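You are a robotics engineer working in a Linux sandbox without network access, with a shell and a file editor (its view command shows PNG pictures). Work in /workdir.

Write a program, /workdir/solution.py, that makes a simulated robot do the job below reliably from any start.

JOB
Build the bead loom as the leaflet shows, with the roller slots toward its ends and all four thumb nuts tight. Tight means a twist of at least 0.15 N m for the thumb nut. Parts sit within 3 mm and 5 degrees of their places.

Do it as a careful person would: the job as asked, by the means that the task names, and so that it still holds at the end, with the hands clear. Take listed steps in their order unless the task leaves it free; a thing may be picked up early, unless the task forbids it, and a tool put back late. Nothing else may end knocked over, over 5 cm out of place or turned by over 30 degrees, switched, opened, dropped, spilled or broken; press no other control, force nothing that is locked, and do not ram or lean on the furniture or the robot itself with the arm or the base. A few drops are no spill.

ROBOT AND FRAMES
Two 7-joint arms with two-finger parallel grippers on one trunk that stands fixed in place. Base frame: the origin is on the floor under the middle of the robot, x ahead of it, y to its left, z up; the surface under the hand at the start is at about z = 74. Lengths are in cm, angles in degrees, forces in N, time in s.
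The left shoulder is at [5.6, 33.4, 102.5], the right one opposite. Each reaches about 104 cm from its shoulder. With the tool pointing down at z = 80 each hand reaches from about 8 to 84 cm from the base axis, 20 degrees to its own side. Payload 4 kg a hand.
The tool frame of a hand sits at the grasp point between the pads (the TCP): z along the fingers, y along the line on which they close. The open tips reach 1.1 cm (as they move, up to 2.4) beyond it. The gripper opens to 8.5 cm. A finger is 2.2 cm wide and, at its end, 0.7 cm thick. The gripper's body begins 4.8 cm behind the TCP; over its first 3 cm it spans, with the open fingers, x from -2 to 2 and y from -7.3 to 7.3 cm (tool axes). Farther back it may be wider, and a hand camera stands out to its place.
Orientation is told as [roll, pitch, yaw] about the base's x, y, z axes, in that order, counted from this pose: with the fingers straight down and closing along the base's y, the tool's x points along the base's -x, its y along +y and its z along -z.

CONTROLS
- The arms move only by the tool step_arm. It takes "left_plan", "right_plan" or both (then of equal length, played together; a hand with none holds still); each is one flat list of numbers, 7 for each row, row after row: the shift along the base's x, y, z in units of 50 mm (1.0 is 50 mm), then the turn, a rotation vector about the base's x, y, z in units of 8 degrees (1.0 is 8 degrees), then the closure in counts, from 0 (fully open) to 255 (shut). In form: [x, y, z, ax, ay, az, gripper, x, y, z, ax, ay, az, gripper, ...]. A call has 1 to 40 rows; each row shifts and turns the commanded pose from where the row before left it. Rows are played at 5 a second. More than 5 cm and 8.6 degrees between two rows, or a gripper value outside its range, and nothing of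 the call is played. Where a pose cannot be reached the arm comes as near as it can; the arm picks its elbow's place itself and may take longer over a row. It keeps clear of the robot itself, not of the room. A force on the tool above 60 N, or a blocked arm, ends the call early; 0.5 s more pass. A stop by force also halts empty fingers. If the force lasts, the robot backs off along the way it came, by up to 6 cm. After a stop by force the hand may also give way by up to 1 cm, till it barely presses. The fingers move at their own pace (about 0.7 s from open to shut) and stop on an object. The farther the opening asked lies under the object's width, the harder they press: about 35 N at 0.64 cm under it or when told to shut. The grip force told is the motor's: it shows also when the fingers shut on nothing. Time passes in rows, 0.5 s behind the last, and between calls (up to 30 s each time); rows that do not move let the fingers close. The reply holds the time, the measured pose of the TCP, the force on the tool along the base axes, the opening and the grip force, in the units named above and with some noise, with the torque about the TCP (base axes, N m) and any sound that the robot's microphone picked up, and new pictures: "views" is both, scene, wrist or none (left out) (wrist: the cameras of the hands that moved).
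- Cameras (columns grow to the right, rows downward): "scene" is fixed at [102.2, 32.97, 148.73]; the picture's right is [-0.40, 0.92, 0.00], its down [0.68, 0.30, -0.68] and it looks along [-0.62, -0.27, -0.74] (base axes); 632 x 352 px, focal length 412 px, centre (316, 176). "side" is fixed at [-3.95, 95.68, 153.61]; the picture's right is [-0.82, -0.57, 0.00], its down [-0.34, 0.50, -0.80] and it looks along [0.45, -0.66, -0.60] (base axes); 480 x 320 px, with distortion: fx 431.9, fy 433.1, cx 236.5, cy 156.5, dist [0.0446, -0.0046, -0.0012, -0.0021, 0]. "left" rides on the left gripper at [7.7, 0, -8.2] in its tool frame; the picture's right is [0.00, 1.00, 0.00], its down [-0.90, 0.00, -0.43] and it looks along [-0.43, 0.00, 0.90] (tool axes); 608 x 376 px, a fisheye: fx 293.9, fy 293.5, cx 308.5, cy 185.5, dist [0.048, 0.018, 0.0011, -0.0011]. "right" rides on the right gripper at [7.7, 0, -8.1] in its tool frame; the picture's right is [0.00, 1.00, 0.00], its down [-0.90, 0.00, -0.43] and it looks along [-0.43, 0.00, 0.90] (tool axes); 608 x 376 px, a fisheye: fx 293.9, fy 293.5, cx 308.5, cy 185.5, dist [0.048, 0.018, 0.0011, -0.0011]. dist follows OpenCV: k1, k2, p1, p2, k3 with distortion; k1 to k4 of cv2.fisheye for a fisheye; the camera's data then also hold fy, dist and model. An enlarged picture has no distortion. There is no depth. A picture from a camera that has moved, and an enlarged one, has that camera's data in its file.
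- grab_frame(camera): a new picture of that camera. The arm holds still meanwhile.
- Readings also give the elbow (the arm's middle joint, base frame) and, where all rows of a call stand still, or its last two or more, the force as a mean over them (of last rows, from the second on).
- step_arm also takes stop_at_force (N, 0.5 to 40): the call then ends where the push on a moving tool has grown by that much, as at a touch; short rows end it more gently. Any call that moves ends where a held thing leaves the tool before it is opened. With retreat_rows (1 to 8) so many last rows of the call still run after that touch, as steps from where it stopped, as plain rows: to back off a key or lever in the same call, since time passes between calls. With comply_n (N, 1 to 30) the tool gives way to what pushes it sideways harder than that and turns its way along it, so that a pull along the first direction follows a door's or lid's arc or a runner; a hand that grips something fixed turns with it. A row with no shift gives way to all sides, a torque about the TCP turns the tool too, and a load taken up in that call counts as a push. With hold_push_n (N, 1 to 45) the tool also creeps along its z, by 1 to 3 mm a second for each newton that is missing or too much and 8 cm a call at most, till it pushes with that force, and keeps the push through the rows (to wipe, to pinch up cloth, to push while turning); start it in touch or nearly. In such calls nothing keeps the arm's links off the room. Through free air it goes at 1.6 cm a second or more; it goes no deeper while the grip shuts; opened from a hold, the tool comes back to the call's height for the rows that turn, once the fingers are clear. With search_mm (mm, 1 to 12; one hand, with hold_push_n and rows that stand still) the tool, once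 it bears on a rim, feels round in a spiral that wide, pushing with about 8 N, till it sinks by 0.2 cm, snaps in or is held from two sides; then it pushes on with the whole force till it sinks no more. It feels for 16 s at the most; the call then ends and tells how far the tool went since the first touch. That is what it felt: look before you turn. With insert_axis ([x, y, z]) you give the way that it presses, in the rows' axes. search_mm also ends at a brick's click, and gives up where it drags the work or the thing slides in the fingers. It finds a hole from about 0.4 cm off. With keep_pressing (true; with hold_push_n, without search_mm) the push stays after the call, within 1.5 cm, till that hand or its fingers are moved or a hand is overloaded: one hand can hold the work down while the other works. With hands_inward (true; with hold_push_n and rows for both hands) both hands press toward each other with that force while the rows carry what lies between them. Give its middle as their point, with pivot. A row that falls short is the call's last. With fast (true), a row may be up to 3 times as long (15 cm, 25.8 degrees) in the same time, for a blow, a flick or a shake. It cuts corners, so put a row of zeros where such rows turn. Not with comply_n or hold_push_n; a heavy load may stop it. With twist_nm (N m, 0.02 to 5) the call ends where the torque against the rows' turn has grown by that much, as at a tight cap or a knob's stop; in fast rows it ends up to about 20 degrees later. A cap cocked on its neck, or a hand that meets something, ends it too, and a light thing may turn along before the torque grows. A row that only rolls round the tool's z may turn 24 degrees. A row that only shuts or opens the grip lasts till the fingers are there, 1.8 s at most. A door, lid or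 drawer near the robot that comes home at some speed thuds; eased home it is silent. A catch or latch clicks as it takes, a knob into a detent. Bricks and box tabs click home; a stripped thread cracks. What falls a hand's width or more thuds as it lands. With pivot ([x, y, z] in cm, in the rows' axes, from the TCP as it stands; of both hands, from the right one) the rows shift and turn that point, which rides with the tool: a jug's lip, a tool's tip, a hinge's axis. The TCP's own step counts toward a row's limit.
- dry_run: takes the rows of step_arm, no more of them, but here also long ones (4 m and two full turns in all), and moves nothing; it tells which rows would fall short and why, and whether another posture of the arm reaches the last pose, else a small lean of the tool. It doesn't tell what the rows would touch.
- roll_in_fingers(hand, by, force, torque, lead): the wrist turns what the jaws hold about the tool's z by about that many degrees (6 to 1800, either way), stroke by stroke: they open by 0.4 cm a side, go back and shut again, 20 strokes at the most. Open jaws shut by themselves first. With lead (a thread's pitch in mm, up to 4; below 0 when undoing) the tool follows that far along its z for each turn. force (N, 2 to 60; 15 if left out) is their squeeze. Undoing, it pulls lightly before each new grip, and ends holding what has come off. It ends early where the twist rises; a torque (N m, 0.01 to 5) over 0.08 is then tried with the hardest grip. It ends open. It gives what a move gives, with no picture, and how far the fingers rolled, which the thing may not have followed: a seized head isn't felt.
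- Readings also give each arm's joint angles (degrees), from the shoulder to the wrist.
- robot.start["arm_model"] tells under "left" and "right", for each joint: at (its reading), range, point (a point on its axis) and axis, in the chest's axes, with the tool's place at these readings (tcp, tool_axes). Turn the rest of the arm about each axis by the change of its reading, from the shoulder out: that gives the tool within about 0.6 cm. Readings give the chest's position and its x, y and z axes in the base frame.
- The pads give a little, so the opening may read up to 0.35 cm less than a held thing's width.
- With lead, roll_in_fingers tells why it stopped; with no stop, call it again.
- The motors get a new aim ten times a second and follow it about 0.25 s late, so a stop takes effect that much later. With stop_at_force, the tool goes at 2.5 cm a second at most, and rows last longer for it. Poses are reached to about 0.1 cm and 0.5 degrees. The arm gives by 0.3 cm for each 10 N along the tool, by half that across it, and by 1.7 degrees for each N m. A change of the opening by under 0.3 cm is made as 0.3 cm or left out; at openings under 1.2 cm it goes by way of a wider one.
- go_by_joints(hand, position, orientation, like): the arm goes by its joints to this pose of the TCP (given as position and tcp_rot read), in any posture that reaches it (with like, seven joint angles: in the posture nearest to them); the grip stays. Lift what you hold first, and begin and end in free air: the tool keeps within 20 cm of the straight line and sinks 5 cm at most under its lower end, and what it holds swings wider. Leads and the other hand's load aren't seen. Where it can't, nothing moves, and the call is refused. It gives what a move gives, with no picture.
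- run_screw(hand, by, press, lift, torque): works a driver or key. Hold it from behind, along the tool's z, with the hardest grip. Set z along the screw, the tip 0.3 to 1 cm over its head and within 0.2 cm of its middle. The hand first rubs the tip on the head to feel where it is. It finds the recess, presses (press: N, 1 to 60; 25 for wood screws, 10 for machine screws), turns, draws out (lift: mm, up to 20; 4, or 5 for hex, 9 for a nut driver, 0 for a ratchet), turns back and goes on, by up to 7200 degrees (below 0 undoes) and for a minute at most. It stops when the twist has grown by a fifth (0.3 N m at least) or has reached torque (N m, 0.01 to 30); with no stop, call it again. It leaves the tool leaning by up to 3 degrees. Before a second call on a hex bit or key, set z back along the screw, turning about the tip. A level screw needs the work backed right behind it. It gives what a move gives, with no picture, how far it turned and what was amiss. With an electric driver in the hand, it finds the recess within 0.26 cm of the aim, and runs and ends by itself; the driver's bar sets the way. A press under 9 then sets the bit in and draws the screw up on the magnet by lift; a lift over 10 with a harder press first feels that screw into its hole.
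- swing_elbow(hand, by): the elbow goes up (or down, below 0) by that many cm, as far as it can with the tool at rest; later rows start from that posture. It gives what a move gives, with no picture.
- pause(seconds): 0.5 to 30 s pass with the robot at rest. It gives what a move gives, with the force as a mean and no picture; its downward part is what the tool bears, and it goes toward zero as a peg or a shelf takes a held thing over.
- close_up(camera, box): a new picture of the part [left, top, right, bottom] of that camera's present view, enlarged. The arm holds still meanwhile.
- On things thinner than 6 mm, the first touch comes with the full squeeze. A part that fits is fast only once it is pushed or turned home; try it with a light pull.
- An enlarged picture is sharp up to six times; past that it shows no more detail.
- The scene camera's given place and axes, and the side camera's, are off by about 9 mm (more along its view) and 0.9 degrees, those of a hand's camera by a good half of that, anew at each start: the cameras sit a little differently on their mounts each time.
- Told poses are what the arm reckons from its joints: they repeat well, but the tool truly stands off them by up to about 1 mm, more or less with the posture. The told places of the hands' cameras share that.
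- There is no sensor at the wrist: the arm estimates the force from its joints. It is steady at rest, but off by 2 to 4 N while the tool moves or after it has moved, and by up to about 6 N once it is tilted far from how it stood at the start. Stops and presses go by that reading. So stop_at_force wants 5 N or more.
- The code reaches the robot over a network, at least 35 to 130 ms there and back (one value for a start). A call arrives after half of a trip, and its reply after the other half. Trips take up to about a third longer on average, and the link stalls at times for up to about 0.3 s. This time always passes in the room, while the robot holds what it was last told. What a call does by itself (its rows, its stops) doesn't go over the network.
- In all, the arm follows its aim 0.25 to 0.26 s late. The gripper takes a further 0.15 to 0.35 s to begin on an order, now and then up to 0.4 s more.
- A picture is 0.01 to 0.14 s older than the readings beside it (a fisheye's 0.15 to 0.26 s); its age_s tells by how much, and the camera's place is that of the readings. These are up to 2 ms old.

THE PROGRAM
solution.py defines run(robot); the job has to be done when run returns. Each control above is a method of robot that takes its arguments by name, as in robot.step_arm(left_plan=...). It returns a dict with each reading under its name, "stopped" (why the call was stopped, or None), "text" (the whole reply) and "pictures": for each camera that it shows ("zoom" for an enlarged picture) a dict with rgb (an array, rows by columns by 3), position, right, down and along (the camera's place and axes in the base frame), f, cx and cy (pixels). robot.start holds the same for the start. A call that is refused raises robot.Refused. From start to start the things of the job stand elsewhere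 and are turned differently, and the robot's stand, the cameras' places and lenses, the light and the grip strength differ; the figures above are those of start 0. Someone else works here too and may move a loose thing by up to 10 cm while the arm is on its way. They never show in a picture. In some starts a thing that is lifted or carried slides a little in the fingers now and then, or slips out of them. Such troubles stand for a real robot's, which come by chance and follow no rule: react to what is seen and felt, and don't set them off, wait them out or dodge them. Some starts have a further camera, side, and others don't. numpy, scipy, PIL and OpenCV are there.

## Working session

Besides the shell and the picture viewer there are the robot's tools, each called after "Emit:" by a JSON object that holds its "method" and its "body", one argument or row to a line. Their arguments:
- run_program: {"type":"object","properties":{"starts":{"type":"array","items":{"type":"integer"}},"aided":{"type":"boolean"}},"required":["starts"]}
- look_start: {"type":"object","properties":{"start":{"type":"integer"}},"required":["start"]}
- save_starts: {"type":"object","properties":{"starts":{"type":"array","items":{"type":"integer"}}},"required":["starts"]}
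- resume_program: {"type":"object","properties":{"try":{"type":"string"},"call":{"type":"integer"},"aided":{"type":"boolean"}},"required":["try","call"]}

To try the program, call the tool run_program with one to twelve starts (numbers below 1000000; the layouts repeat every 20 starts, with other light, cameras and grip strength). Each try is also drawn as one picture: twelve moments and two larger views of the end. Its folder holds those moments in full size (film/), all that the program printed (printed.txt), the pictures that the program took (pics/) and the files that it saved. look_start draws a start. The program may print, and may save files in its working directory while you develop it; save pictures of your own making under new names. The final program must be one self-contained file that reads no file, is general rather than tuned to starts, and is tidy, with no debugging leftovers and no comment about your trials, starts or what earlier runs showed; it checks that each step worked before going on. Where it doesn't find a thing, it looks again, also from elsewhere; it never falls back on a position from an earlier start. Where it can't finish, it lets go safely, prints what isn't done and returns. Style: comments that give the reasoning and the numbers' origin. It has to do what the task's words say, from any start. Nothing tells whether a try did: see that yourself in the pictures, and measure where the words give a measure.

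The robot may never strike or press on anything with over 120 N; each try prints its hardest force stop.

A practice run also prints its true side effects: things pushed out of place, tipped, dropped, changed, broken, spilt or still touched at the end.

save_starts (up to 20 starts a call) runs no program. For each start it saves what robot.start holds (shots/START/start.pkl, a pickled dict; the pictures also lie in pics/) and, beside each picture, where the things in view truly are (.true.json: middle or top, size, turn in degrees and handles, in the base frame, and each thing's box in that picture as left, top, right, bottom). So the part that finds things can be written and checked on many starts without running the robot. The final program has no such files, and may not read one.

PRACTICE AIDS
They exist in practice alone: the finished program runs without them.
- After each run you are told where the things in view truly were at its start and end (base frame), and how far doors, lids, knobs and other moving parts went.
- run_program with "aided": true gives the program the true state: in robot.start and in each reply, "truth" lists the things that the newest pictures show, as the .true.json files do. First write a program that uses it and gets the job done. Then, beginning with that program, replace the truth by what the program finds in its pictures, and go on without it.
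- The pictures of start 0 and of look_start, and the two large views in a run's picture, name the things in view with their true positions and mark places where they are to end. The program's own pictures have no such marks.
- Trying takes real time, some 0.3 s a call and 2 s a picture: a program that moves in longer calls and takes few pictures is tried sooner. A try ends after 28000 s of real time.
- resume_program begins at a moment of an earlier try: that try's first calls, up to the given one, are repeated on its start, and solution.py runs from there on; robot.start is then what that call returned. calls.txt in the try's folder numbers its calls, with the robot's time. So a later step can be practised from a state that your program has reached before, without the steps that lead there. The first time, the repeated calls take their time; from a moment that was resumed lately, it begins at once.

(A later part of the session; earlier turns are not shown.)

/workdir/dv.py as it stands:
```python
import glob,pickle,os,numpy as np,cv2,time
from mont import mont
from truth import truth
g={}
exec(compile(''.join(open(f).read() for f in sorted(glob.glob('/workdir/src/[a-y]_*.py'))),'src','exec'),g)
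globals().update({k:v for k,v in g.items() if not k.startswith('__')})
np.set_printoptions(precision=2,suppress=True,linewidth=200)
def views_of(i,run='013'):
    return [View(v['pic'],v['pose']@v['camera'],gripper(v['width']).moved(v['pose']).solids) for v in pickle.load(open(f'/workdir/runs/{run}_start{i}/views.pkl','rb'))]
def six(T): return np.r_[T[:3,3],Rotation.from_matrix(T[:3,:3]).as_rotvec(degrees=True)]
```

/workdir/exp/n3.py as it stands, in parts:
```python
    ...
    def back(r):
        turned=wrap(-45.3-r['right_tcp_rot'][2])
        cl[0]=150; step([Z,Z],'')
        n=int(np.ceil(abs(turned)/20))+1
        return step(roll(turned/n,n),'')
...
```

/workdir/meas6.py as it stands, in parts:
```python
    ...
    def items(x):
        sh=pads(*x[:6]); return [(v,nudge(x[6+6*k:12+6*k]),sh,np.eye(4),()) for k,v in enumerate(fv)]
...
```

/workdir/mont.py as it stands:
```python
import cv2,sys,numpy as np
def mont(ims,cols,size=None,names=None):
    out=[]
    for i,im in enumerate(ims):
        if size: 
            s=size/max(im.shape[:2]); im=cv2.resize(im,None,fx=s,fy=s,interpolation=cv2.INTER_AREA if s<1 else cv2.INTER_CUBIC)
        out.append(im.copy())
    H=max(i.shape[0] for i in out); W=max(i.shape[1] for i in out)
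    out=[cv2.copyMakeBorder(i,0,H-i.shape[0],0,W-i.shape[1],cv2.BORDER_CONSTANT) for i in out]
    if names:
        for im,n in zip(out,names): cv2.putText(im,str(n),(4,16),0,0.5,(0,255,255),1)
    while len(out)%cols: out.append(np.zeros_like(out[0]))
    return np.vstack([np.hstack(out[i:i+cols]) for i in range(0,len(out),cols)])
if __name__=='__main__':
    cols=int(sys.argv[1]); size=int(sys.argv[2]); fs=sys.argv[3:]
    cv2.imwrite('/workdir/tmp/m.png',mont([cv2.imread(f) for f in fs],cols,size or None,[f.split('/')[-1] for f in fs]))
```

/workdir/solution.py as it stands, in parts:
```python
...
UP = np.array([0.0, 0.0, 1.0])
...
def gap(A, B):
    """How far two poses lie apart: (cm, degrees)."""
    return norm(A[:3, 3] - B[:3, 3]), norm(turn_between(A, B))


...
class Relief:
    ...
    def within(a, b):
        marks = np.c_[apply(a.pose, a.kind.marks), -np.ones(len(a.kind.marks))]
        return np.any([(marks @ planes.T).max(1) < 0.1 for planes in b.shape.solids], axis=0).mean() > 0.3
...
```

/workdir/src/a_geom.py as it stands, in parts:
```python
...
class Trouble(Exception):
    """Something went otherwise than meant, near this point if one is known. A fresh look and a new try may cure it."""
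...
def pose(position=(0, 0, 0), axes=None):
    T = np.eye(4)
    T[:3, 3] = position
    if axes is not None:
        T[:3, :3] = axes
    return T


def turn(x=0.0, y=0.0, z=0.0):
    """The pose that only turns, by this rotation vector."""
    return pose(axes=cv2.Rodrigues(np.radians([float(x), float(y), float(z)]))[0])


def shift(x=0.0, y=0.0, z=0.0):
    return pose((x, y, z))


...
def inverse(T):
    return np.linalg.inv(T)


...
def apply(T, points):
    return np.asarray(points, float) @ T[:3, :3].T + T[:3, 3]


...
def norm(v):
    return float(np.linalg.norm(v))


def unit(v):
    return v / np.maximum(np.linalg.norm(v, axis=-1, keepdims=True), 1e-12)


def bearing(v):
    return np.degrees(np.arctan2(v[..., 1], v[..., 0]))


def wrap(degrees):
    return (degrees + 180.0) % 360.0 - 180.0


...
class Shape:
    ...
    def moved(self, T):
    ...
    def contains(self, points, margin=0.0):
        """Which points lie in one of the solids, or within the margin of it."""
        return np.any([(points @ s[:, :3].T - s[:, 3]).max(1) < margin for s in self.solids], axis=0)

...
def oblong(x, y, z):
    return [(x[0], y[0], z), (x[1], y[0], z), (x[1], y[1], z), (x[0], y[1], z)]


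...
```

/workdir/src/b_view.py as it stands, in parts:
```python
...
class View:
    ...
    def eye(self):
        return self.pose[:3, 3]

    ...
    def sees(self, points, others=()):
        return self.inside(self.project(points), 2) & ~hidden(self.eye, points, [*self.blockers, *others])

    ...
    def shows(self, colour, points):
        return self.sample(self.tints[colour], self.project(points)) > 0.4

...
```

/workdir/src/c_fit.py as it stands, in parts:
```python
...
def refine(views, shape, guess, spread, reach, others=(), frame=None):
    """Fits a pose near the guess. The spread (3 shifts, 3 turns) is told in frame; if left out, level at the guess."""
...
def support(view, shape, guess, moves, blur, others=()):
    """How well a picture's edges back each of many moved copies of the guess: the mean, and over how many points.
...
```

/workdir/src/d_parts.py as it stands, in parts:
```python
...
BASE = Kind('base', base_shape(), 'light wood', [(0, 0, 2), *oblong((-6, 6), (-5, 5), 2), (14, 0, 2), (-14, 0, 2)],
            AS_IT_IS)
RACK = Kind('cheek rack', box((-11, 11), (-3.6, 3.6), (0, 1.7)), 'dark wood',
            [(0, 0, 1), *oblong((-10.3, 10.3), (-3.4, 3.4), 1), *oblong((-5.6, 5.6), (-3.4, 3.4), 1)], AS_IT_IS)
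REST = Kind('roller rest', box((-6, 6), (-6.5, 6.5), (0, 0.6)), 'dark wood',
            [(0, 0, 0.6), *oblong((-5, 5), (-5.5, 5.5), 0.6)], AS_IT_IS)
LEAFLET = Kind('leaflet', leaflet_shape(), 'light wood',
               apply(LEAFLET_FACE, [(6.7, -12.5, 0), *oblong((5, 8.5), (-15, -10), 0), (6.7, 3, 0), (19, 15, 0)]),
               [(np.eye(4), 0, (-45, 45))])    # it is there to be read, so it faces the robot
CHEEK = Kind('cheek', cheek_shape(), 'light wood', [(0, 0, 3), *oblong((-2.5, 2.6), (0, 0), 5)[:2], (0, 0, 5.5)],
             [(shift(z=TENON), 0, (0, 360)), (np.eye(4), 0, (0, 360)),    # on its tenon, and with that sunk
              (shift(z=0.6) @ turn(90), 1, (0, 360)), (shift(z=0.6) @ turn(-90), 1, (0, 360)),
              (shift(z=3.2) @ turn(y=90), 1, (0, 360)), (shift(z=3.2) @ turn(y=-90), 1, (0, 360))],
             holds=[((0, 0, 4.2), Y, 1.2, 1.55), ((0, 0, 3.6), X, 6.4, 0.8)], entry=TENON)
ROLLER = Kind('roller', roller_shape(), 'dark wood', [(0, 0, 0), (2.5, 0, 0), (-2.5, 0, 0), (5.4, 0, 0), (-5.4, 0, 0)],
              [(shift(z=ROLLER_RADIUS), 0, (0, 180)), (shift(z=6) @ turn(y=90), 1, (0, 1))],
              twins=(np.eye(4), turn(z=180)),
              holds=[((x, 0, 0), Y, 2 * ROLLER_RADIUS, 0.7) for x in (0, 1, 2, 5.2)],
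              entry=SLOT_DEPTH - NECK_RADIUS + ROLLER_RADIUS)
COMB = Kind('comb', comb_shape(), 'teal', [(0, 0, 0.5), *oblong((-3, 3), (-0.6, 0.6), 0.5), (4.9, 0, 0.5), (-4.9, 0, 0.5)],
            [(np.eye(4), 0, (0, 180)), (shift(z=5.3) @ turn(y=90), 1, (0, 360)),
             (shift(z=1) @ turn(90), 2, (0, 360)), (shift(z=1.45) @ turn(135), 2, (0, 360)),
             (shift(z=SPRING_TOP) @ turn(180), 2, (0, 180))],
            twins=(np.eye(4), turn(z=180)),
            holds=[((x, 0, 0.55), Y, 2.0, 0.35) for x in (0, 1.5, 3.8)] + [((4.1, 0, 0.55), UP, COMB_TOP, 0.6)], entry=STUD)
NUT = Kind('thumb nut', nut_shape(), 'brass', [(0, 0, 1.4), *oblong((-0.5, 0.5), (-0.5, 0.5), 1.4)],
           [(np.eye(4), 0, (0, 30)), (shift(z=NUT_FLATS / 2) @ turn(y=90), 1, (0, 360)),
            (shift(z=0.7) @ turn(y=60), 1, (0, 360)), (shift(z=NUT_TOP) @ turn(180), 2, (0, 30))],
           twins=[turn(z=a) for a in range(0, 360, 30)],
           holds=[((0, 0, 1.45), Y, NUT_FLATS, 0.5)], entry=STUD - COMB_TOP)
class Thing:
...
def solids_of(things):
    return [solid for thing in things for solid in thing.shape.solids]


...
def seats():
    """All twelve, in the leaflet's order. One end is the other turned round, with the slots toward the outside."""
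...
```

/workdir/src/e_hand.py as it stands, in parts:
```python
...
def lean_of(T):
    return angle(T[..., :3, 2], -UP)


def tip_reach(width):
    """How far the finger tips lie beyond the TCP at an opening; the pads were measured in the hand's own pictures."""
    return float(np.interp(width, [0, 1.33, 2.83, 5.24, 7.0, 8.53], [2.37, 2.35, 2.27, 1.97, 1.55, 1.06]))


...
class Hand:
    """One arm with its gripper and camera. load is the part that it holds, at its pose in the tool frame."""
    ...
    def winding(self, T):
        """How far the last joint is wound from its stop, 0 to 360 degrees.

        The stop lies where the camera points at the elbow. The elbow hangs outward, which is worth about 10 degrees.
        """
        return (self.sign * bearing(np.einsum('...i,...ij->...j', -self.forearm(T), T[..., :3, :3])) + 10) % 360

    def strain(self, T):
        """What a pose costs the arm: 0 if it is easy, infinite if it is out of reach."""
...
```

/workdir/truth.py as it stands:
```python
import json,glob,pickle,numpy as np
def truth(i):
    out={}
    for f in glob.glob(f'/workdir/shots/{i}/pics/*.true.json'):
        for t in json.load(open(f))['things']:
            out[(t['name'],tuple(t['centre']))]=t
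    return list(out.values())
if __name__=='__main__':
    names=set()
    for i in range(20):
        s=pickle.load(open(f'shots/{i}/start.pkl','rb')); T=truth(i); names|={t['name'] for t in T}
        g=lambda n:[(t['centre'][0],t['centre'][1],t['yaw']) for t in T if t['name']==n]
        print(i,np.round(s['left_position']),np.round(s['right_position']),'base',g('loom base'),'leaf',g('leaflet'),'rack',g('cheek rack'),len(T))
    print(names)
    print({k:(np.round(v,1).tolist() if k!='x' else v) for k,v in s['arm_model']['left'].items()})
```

```bash
cd /workdir && cat > src/f_search.py <<'EOF'


# ---------------------------------------------------------------------------
# Finding things on the table
# ---------------------------------------------------------------------------

NEAR, FAR, SIDE = 12.0, 100.0, 70.0    # the part of the room that is mapped: a little more than the hands reach
LIKELY = 0.6                           # a real thing shows at least this share of its edges; chance gives about half


def lattice(step, z):
    x, y = np.meshgrid(np.arange(NEAR, FAR, step), np.arange(-SIDE, SIDE, step), indexing='ij')
    return np.dstack([x, y, np.full(x.shape, z)])


class Table:
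    """The table's height and outline. The floor has the colour of wood, so parts are sought on the table alone."""
    DEPTH = 60.0    # its far edge doesn't show: another table of the same grey stands against it

    def __init__(self, views, z):
        self.z = z
        points = lattice(1.0, z)
        grey = other = 0
        for view in views:
            flat = points.reshape(-1, 3)
            seen, shown = view.sees(flat), view.shows('grey', flat)
            grey, other = grey + (seen & shown), other + (seen & ~shown)
        # Grey things off the table's plane fall on another place in each view, and are outvoted.
        bare = (grey > 2 * other).reshape(points.shape[:2]).astype(np.uint8)
        self.bare = cv2.morphologyEx(bare, cv2.MORPH_OPEN, np.ones((3, 3), np.uint8))
        # The table stands square to the robot: its near edge is the first row that is grey over half a metre.
        rows = np.flatnonzero(self.bare.sum(1) > 50)
        if not len(rows):
            raise Trouble('the table is not in view')
        columns = np.flatnonzero(self.bare[rows[0]:rows[0] + 12].sum(0) >= 6)
        self.low = points[rows[0], columns[0], :2]
        self.high = points[rows[0], columns[-1], :2] + [self.DEPTH, 0]

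    def holds(self, points, margin=0.0):
        return ((points[..., :2] >= self.low + margin) & (points[..., :2] <= self.high - margin)).all(-1)


class Relief:
    """The height of the things over each spot of the table, every thing grown by a margin.

    A hand that is clear of the relief can also come and go straight up.
    """
    CELL = 0.2

    def __init__(self, z, things, margin=0.0):
        self.heights = np.full((int((FAR - NEAR) / self.CELL), int(2 * SIDE / self.CELL)), z, np.float32)
        for thing in things:
            shape = thing.shape
            grown = margin + (0.7 if thing.kind is LEAFLET else 0)    # its outline is faint and less well known
            i, j = np.transpose(self.cells(np.array([shape.corners.min(0) - grown, shape.corners.max(0) + grown])))
            rows, columns = np.mgrid[i[0]:j[0] + 1, i[1]:j[1] + 1]
            spots = np.dstack([rows, columns]) * self.CELL + [NEAR, -SIDE]
            for planes in shape.solids:
                rise = np.where(np.abs(planes[:, 2]) < 1e-6, 1e-6, planes[:, 2])
                bounds = (planes[:, 3] + grown - spots @ planes[:, :2].T) / rise
                top, bottom = bounds[..., rise > 0].min(2), bounds[..., rise < 0].max(2)
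                self.heights[rows, columns] = np.maximum(self.heights[rows, columns], np.where(top >= bottom, top, z))

    def cells(self, points):
        cells = np.rint((points[..., :2] - [NEAR, -SIDE]) / self.CELL).astype(int)
        return tuple(np.clip(cells[..., k], 0, self.heights.shape[k] - 1) for k in (0, 1))

    def under(self, points):
        return self.heights[self.cells(points)]

    def clearance(self, points):
        return float((points[..., 2] - self.under(points)).min())


def watching(views, thing, known):
    """The three nearest views that show a good part of the thing's place."""
    marks = apply(thing.pose, thing.kind.marks)
    return sorted((v for v in views if v.sees(marks, known).mean() > 0.3), key=lambda v: norm(v.eye - marks[0]))[:3]


def credible(match, views, kind, known):
    """Whether most of the kind's outline and colour show where it was fitted."""
    marks = apply(match.pose, kind.marks)
    colours = np.concatenate([v.shows(kind.colour, marks)[v.sees(marks, known)] for v in views])
    return match.share > LIKELY and match.count >= 20 and len(colours) > 0 and colours.mean() > 0.45


def confirm(views, guess, known, reach):
    """The fit of a thing within reach of the guess, or None if the pictures don't show one there."""
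    views = watching(views, guess, known)
    if not views:
        return None
    spread = [1, 1, 0.4, 3, 3, 8] if guess.kind.holds else [1.5, 1.5, 0.4, 0.3, 0.3, 4]    # a part may lie tilted
    match = refine(views, guess.kind.shape, guess.pose, spread, reach, known, pose(guess.middle))
    return match if credible(match, views, guess.kind, known) else None


def hunches(view, kind, rests, spots, known, step):
    """Poses at which one picture shows both the kind's colour and its edges: rows of (score, rest's number, pose).

    spots are the places, on whatever would bear it, over which the thing's middle may lie.
    """
    found = []
    for number, (rest, _, yaws) in enumerate(rests):
        middle = apply(rest, kind.marks[0])
        centred = shift(*-middle) @ rest
        seeds = spots + middle[2] * UP
        beside = [(0, 0, 0), *oblong((-0.45, 0.45), (-0.45, 0.45), 0)]    # the middle itself may glint
        seeds = seeds[view.shows(kind.colour, seeds[:, None] + beside).any(1)]
        seeds = seeds[view.sees(seeds, known)]
        # The outline changes little over a tile, so it is worked out once for each.
        tiles = np.floor(seeds[:, :2] / max(8, kind.radius)) @ [1000, 1]
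        for yaw in np.arange(*yaws, min(15, np.degrees(1.5 * step / kind.radius))):
            lying = turn(z=yaw) @ centred
            likely = view.shows(kind.colour, seeds[:, None] + apply(lying, kind.marks)).mean(1) >= 0.55
            for tile in np.unique(tiles[likely]):
                group = seeds[likely & (tiles == tile)]
                anchor = group[len(group) // 2]
                moves = np.tile(np.eye(4), (len(group), 1, 1))
                moves[:, :3, 3] = group - anchor
                means, count = support(view, kind.shape, pose(anchor) @ lying, moves, step / 2, known)
                scores = means * min(1.0, count / (12 * kind.radius)) ** 0.5    # a scrap of outline fits anywhere
                found += [(scores[i], number, pose(group[i]) @ lying) for i in np.argsort(-scores)[:6]]
    return found


def hunt(views, kind, rests, table, things, wanted, within=None):
    """Up to wanted things of a kind, the surest first, that are not among the known things.

    within is a (point, radius) that narrows the search.
    """
    step = 0.35 if kind.holds else 0.7
    spots = lattice(step, table.z).reshape(-1, 3)
    spots = spots[table.holds(spots, -3)]
    if within is not None:
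        spots = spots[np.linalg.norm(spots[:, :2] - within[0][:2], axis=1) < within[1]]
    if kind.holds:
        spots[:, 2] = Relief(table.z, [t for t in things if t.kind in (BASE, RACK, REST)]).under(spots)
    known = solids_of(things)
    # Each spot is left to the three cameras that were nearest to it.
    ranks = np.array([np.linalg.norm(spots - view.eye, axis=1) for view in views]).argsort(0).argsort(0)
    guesses = [h for view, rank in zip(views, ranks) for h in hunches(view, kind, rests, spots[rank < 3], known, step)]

    fits, tried = [], []
    for _, number, T in sorted(guesses, key=lambda h: -h[0]):
        guess = Thing(kind, T)
        alike = [t for n, t in tried if n == number and norm((t.middle - guess.middle)[:2]) < 0.6 * kind.radius + 0.5]
        if len(alike) >= 3 or any(norm(t.middle - guess.middle) < 3 * step and gap(t.pose, T)[1] < 20 for t in alike):
            continue
        tried.append((number, guess))
        fits.append(confirm(views, guess, known, 2 * step))
        if len(tried) >= 6 * wanted + 4 * len(rests):
            break

    new = []
    for match in sorted(filter(None, fits), key=lambda m: -m.evidence):
        thing = Thing(kind, match.pose)
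        if len(new) < wanted and not any(overlap(thing, other) for other in things + new):
            new.append(thing)
    return new


def overlap(thing, other):
    """Whether one's marks lie inside the other, which two real things can't."""
    return any(b.shape.contains(apply(a.pose, a.kind.marks), 0.1).mean() > 0.3
               for a, b in ((thing, other), (other, thing)))


class Bench:
    """What is known to be on the table: the base with its filled seats, and the other things."""

    def __init__(self, table):
        self.table, self.base, self.seats, self.others = table, None, seats(), []

    def things(self, but=()):
        built = [Thing(s.kind, self.base.pose @ s.pose) for s in self.seats if s.done and s not in but]
        return [t for t in [self.base, *self.others] if t and t not in but] + built

    def loom(self, but=()):
        """The shape of what is built so far, in the base's frame."""
        return sum((s.kind.shape.moved(s.pose) for s in self.seats if s.done and s not in but), BASE.shape)

    def of_kind(self, kind):
        return [thing for thing in self.others if thing.kind is kind]

    def missing(self, kind):
        needed = sum(s.kind is kind and not s.done for s in self.seats) if kind.holds else 1
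        return max(needed - len(self.of_kind(kind)), 0)

    def set_base(self, T):
        """The base lies flat on the table, whatever a fit says. Its ends are alike, so it keeps the nearer heading."""
        yaw = bearing(T[:3, 0])
        if self.base and abs(wrap(yaw - bearing(self.base.pose[:3, 0]))) > 90:
            yaw += 180
        self.base = Thing(BASE, shift(*T[:2, 3], self.table.z) @ turn(z=yaw))

    def find_base(self, views):
        """Fits the loom where it was, or else seeks it all over the table."""
        known = solids_of(self.others)
        near = watching(views, self.base, known) if self.base else []
        match = near and refine(near, self.loom(), self.base.pose, [1, 1, 0.3, 0.3, 0.3, 3], 0.6, known)
        if match and match.share > LIKELY:
            return self.set_base(match.pose)
        found = hunt(views, BASE, BASE.rests, self.table, [], 1)
        if not found:
            raise Trouble('the base is not to be seen')
        self.set_base(found[0].pose)

    def find_in_rack(self, views):
        """The rack has four slots across it, 5.6 cm apart. Cheeks in it hide each other, so all count as blocking."""
        for rack in self.of_kind(RACK):
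            slots = [Thing(CHEEK, rack.pose @ shift(x, 0, 1.75) @ turn(z=90)) for x in (-8.4, -2.8, 2.8, 8.4)]
            empty = [slot for slot in slots if not any(overlap(slot, cheek) for cheek in self.of_kind(CHEEK))]
            for slot in empty:
                known = solids_of([t for t in self.things() if t.kind is not CHEEK] + [s for s in slots if s is not slot])
                fits = [confirm(views, Thing(CHEEK, slot.pose @ turn(z=yaw)), known, 0.5) for yaw in (0, 180)]
                if any(fits) and self.missing(CHEEK):
                    self.others.append(Thing(CHEEK, max(filter(None, fits), key=lambda m: m.share).pose))

    def take_stock(self, views, within=None):
        """Checks that the things are where they were and seeks the missing ones, all over or within (point, radius)."""
        def concerned(thing):
            return within is None or norm((thing.middle - within[0])[:2]) < within[1] and thing.kind is not LEAFLET
        if not self.base or concerned(self.base):
            self.find_base(views)
        gone = []
        for thing in list(filter(concerned, self.others)):
            known = solids_of(self.things(but=[thing]))
            match = confirm(views, thing, known, 0.6)
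            if match:
                thing.pose = match.pose
            elif watching(views, thing, known):
                self.others.remove(thing)
                gone.append(thing)
        for kind in (LEAFLET, RACK, REST):
            if self.missing(kind):    # one that isn't found again still has to be kept clear of
                self.others += (hunt(views, kind, kind.rests, self.table, self.things(), 1, within)
                                or [thing for thing in gone if thing.kind is kind])
        self.find_in_rack(views)
        # Parts that lie the right way up are sought first: once known, they can't be taken for fallen ones.
        for fallen, kind in product((False, True), (COMB, ROLLER, NUT, CHEEK)):
            if self.missing(kind):
                rests = [rest for rest in kind.rests if (rest[1] > 0) == fallen]
                self.others += hunt(views, kind, rests, self.table, self.things(), self.missing(kind), within)
EOF
cat > src/g_plan.py <<'EOF'


# ---------------------------------------------------------------------------
# Choosing how to take a part and where to put it
# ---------------------------------------------------------------------------

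TOUCH = 0.15       # cm that the hand keeps from everything: about what the things' places are good to
COMFORT = 0.8      # cm that it likes to keep
MOST_LEAN = 58     # degrees; a quarter turn of a part takes 55 one way and 35 on the camera's side


class Grip:
    """The tool's pose in a part's frame, the point and width that the pads take, and the opening round it."""

    def __init__(self, T, point, width, opening, cost):
        self.pose, self.point, self.width, self.opening, self.cost = T, point, width, opening, cost

    def skin(self, part_pose):
        return apply(part_pose @ self.pose, skin(self.opening, self.width))

    def raised(self, part_pose, lift):
        """The same grip higher up on a part at this pose, or None if the pads would then miss their point."""
        T = shift(*(lift * part_pose[2, :3])) @ self.pose
        x, _, z = apply(inverse(T), self.point)
        if abs(x) < 0.9 and z < tip_reach(self.width) - 0.02:
            return Grip(T, self.point, self.width, self.opening, self.cost + 2 * lift)
        return None


@lru_cache(None)
def grips_of(kind):
    """All grips of a kind: each hold from every side, in steps of 5 degrees about the line on which the pads close."""
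    grips = {}
    for (point, axis, width, past), twin, sign in product(kind.holds, kind.twins, (1, -1)):
        across = unit(np.cross(axis, UP if abs(axis[2]) < 0.5 else X))
        start = twin @ pose(point, np.column_stack([across, sign * axis, np.cross(across, sign * axis)]))
        # A grip far from the middle lets the part swing; one across the wide way leaves the fingers little room.
        cost = 0.4 * norm(np.subtract(point, kind.marks[0])[:2]) + (1.5 if width > 5 else 0)
        for about, (spare, extra) in product(range(0, 360, 5), ((1.2, 0), (0.6, 3))):
            T = start @ turn(y=about) @ shift(z=past - tip_reach(width))
            grips[(*np.round(T[:3].ravel(), 2), spare)] = Grip(T, start[:3, 3], width, width + spare, cost + extra)
    return list(grips.values())


class Move:
    """One hand's way to take a part with a grip and leave it at a goal pose."""

    def __init__(self, hand, part, grip, goal, cost):
        self.hand, self.part, self.grip, self.goal, self.cost = hand, part, grip, goal, cost


class Planner:
    """Plans for one part, with everything else where the bench has it."""

    def __init__(self, bench, part, hands, failures):
        self.bench, self.kind, self.hands, self.failures = bench, part.kind, hands, failures
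        self.things = bench.things(but=[part])
        self.hard = Relief(bench.table.z + TOUCH, self.things, TOUCH)
        self.soft = Relief(bench.table.z, self.things, COMFORT)

    def effort(self, hand, tools):
        """What tool poses cost, counting the way down to them and the like poses that have failed before."""
        lean = lean_of(tools)
        cost = hand.strain(tools) + hand.strain(shift(z=10) @ tools) + (lean / 25) ** 2 + lean / 50
        for side, T in self.failures:
            cost += 6 * (side == hand.side) * ((np.linalg.norm(tools[:, :3, 3] - T[:3, 3], axis=1) < 1.5)
                                               & (np.abs(tools[:, :3, :3] - T[:3, :3]).max((1, 2)) < 0.2))
        return np.where(lean < MOST_LEAN, cost, np.inf)

    def clear(self, grip, T):
        """The grip, raised as far as the things round a part at T need, and what their nearness costs."""
        lift = -self.hard.clearance(grip.skin(T))
        grip = grip.raised(T, lift + 0.01) if lift > 0 else grip
        if not grip:
            return None, np.inf
        return grip, 2.0 * (self.soft.clearance(grip.skin(T)) < 0)

    def takes(self, part):
        """For each hand the grips with which it can take the part, with their costs."""
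        grips = grips_of(self.kind)
        tools = part.pose @ np.array([grip.pose for grip in grips])
        efforts = {hand: self.effort(hand, tools) for hand in self.hands}
        takes = {hand: [] for hand in self.hands}
        for i in np.flatnonzero(np.isfinite(np.min(list(efforts.values()), axis=0))):
            grip, crowding = self.clear(grips[i], part.pose)
            if grip and not self.kind.shape.contains(grip.skin(np.eye(4)), TOUCH).any():
                for hand in self.hands:
                    takes[hand].append((grip, efforts[hand][i] + crowding))
        return {hand: found for hand, found in takes.items() if found}

    def move(self, part, takes, goal, to_screw=False):
        """The cheapest move of the part to the goal, or None.

        A nut that is to be screwed on has to be held from straight above, with the wrist wound back.
        """
        options = []
        for (hand, found), twin in product(takes.items(), self.kind.twins):
            tools = goal @ twin @ np.array([grip.pose for grip, _ in found])
            costs = self.effort(hand, tools) + [grip.cost + cost for grip, cost in found]
            if to_screw:
                costs += np.where(lean_of(tools) < 3, np.abs(hand.winding(tools) - wound_back(hand)) / 30, np.inf)
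            options += [(costs[i], hand, *found[i], goal @ twin) for i in np.flatnonzero(np.isfinite(costs))]
        best = None
        for cost, hand, grip, _, T in sorted(options, key=lambda option: option[0]):
            if best and cost >= best.cost:
                break
            final, crowding = self.clear(grip, T)
            if final and self.hard.clearance(final.skin(part.pose)) >= 0:
                cost += crowding + final.cost - grip.cost
                if not best or cost < best.cost:
                    best = Move(hand, part, final, T, cost)
        return best

    def free_spots(self):
        """Bare places of the table with room all round, those in front of the robot first."""
        table = self.bench.table
        spots = lattice(1.0, table.z)
        free = (table.bare > 0) & table.holds(spots, 2) & (self.soft.under(spots) <= table.z + 0.01)
        room = cv2.distanceTransform(free.astype(np.uint8), cv2.DIST_L2, 5)
        worth = np.minimum(room, 8) - 0.2 * np.linalg.norm(spots[..., :2] - [48, 0], axis=2)
        worth[room < self.kind.radius / 2 + 1.5] = -np.inf
        for _ in range(12):
            spot = spots.reshape(-1, 3)[worth.argmax()]
            if np.isfinite(worth.max()):
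                yield spot
            worth[np.linalg.norm(spots - spot, axis=2) < 6] = -np.inf

    def set_downs(self, part, takes, spot, most_flips):
        """The moves that leave the part on this spot, at most so many flips from the way it is built in."""
        moves = []
        for rest, flips, yaws in self.kind.rests:
            lowest = apply(rest, self.kind.shape.corners)[:, 2].min()
            for yaw in range(*yaws, 30) if flips <= most_flips and abs(lowest) < 0.05 else ():
                goal = pose(spot) @ turn(z=yaw) @ shift(*-apply(rest, self.kind.marks[0])[:2]) @ rest
                if self.soft.under(apply(goal, self.kind.shape.corners)).max() <= spot[2] + 0.01:
                    moves.append(self.move(part, takes, goal))
        return sorted(filter(None, moves), key=lambda move: move.cost)

    def stopover(self, part, takes, goal):
        """A move that sets the part down where a new grip gets it to the goal, or a flip nearer to that."""
        for spot in self.free_spots():
            for move in self.set_downs(part, takes, spot, max(self.kind.flips(part.pose) - 1, 0))[:3]:
                there = Thing(self.kind, move.goal)
                if self.kind.flips(there.pose) or self.move(there, self.takes(there), goal, self.kind is NUT):
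                    return move
        return None


STROKE = 240    # degrees that a nut is turned in one grip: eight flats, and 60 clear of the wrist's stop at both ends


def wound_back(hand):
    """The winding at which a clockwise stroke begins."""
    return 180 + hand.sign * STROKE / 2
EOF
cat > tp.py <<'EOF'
# offline planner test on true layouts
from dv import *
import sys
class R: pass
def truth_bench(i):
    tr=truth(i); s=pickle.load(open(f'shots/{i}/start.pkl','rb')); r=R(); r.start=s
    hands=[Hand(r,x) for x in('left','right')]
    tb=Table.__new__(Table); tb.z=74.; lf=[t for t in tr if t['name']=='leaflet']
    b=Bench(tb); g=lambda n:[t for t in tr if t['name']==n]
    P=lambda t,z,dy: shift(*t['centre'][:2],z if z>50 else t['centre'][2]+z)@turn(z=t['yaw']+dy)
    b.set_base(P(g('loom base')[0],74,0))
    b.others=[Thing(RACK,P(t,74,90)) for t in g('cheek rack')]+[Thing(REST,P(t,74,0)) for t in g('roller rest')]+[Thing(CHEEK,P(t,75.75,0)) for t in g('loom cheek')]+[Thing(ROLLER,P(t,-.03,90)) for t in g('warp roller')]+[Thing(COMB,P(t,74,90)) for t in g('warp comb')]+[Thing(NUT,P(t,74,15)) for t in g('thumb nut')]
    near=b.base.pose[0,3]-20
    for t in lf: b.others.append(Thing(LEAFLET,P(t,74,wrap(2*t['yaw'])/2-t['yaw'] if abs(wrap(2*t['yaw']))<90 else wrap(2*(t['yaw']+90))/2-t['yaw'])@shift(-9.65))); near=b.others[-1].pose[0,3]-39
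    tb.low=np.array([near,-55.]); tb.high=np.array([near+60,65.]); tb.bare=np.ones(lattice(1.,74).shape[:2],np.uint8)
    return b,hands
if __name__=='__main__':
  for i in map(int,sys.argv[1:]):
    b,hands=truth_bench(i); t0=time.time(); out=[]
    for kind in (CHEEK,ROLLER,COMB,NUT):
        for it in range(8):
            ss=[s for s in b.seats if s.kind is kind and not s.done]; ps=b.of_kind(kind)
            if not ss or not ps: break
            pl=[Planner(b,p,hands,[]) for p in ps]; tk=[q.takes(p) for q,p in zip(pl,ps)]
            mv=[[q.move(p,t,b.base.pose@s.pose,kind is NUT) for s in ss] for q,p,t in zip(pl,ps,tk)]
            C=np.array([[m.cost if m else 30 for m in r] for r in mv]); a,c=min(zip(*linear_sum_assignment(C)),key=lambda k:C[k])
            m=mv[a][c]
            if m:
                ss[c].done=True; b.others.remove(ps[a]); out.append(f'{kind.name[:3]}:{m.hand.side[0]}{m.cost:.1f}'+(f'/{lean_of(ps[a].pose@m.grip.pose):.0f}' if lean_of(ps[a].pose@m.grip.pose)>1 else ''))
            else:
                m=pl[a].stopover(ps[a],tk[a],b.base.pose@ss[c].pose)
                if not m: out.append(f'FAIL {kind.name} {ps[a].middle}'); break
                out.append(f'[{m.hand.side[0]}{m.cost:.1f}/{lean_of(ps[a].pose@m.grip.pose):.0f} {ps[a].middle[:2].round()}>{m.goal[:2,3].round()}]'); ps[a].pose=m.goal
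    print(i,f'{time.time()-t0:.0f}s',*out)
EOF
python3 tp.py 0 1 2 3 4 5 6 7 8 9 & python3 tp.py 10 11 12 13 14 15 16 17 18 19; wait
```

```text
0 32s che:l0.3/5 che:l0.3/5 che:l0.0 che:l0.6/5 rol:r0.0 rol:l3.4/15 com:r0.0 com:l0.0 thu:r1.0 thu:l2.1 thu:l2.1 thu:l3.2
1 21s che:l0.3/5 che:l0.3/5 che:l0.3/5 che:l2.8/10 rol:r0.0 rol:r5.5/20 com:r0.0 com:l0.1 thu:r0.4 thu:r1.4 thu:l3.4 [r1.3/15 [74. -4.]>[50.  4.]] thu:l3.0
2 22s che:l0.3/5 che:l0.0 che:l0.0 che:l0.0 rol:r0.1 rol:l0.4/5 com:l0.0 com:r1.6/15 thu:r0.5 thu:r0.8 thu:r1.3 thu:l2.2
3 17s che:l0.3/5 che:l0.0 che:l0.6/5 che:l2.0/10 rol:r0.3 rol:l5.0 com:l0.0 com:r2.8/20 thu:r0.1 thu:r0.9 thu:r1.4 thu:r1.9
4 16s che:l0.3/5 che:l0.3/5 che:l0.6/5 che:r1.4/15 rol:r1.0/10 rol:r2.4 com:r0.0 com:l0.2 thu:r0.9 thu:r1.0 thu:r1.1 thu:l2.3
5 16s che:l0.3/5 che:l0.3/5 che:l0.4/5 che:l1.5/10 rol:r0.0 rol:r3.2/15 com:l0.0 com:r2.2/15 thu:r0.1 thu:r0.1 thu:l2.4 thu:l3.1
6 21s che:l0.3/5 che:l0.0 che:l0.9/5 che:l2.4/10 rol:l2.0 rol:l2.2 com:l0.0 com:r1.5/10 thu:r0.3 thu:r0.5 thu:r0.7 thu:r0.8
7 27s che:l0.3/5 che:l0.3/5 che:l0.0 che:l0.3/5 rol:r0.0 rol:r1.3/10 com:l0.0 com:r0.0 thu:r0.2 thu:r0.4 thu:r1.0 thu:r4.1
8 20s che:l0.3/5 che:l0.0 che:l0.3/5 che:l1.0/10 rol:r0.0 rol:l2.0 com:l0.0 com:l2.0 thu:r0.1 thu:r0.3 thu:r0.3 thu:l2.1
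9 15s che:l0.3/5 che:l0.3/5 che:l0.0 che:l0.4/5 rol:l0.1 rol:r1.0/10 com:r0.0 com:l0.0 thu:r0.0 thu:r0.4 thu:r0.6 [l1.8/15 [31. 35.]>[60.  2.]] thu:l2.1
10 34s che:l0.6/5 che:l0.8/5 che:l0.8/5 che:l2.2/15 rol:r0.0 rol:r1.6/15 com:l0.0 com:l0.0 thu:r0.2 thu:r0.3 thu:l1.9 [l3.0/15 [27. 26.]>[ 48. -14.]] thu:r0.4
11 24s che:l0.3/5 che:l0.3/5 che:l0.2 che:r1.2/10 rol:r0.7/10 rol:r2.3/5 com:r0.5/5 com:r0.7/5 thu:r0.4 thu:r0.9 thu:r1.1 thu:l2.2
12 16s che:l0.3/5 che:l0.3 che:l0.3/5 che:l0.0 rol:r1.2/10 rol:r2.0 com:r0.1 com:r2.9/20 thu:r0.1 thu:r0.1 thu:l1.9 thu:r2.3
13 22s che:l0.2 che:l0.0 che:l0.3/5 che:r0.6/5 rol:r0.3/5 rol:r2.0 com:r0.0 com:r0.2 thu:r0.2 thu:r0.4 thu:l2.4 thu:l2.7
14 22s che:l0.3/5 che:l0.3/5 che:l0.0 che:l0.4/5 rol:r0.0 rol:r0.7/10 com:l0.3/5 com:r0.7/5 thu:r0.2 thu:r1.2 thu:r1.9 [r1.4/15 [ 32. -26.]>[38.  0.]] thu:r0.9
15 20s che:l0.0 che:l0.0 che:l0.3/5 che:l0.0 rol:r0.2 rol:r3.7/20 com:l0.0 com:l2.0 thu:r0.0 thu:r0.2 thu:l2.5 thu:l2.5
16 30s che:l0.3/5 che:l0.0 che:l0.4/5 che:l1.4/10 rol:r1.6/15 rol:r2.0 com:l0.0 com:l0.8 thu:r0.2 thu:r0.6 thu:r0.6 thu:r0.7
17 17s che:l0.3/5 che:r0.3/5 che:l0.3/5 che:l0.0 rol:r2.0 rol:r5.9/25 com:r1.3/10 com:r4.5/20 thu:r1.3 thu:r1.9 thu:l2.0 thu:l7.4
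18 19s che:l0.3/5 che:l0.3/5 che:l0.3/5 che:l0.3/5 rol:l0.0 rol:r0.3/5 com:r2.0/10 com:r2.6 thu:r0.2 thu:r0.6 thu:r0.7 thu:r2.0
19 11s che:l0.0 che:l0.5/5 che:l0.0 che:l1.5/10 rol:r1.1/10 rol:r2.0 com:r0.5/5 com:r2.0/15 thu:r0.0 thu:r0.2 thu:l1.9 [r2.4/20 [ 28. -35.]>[33.  5.]] thu:r0.6
```

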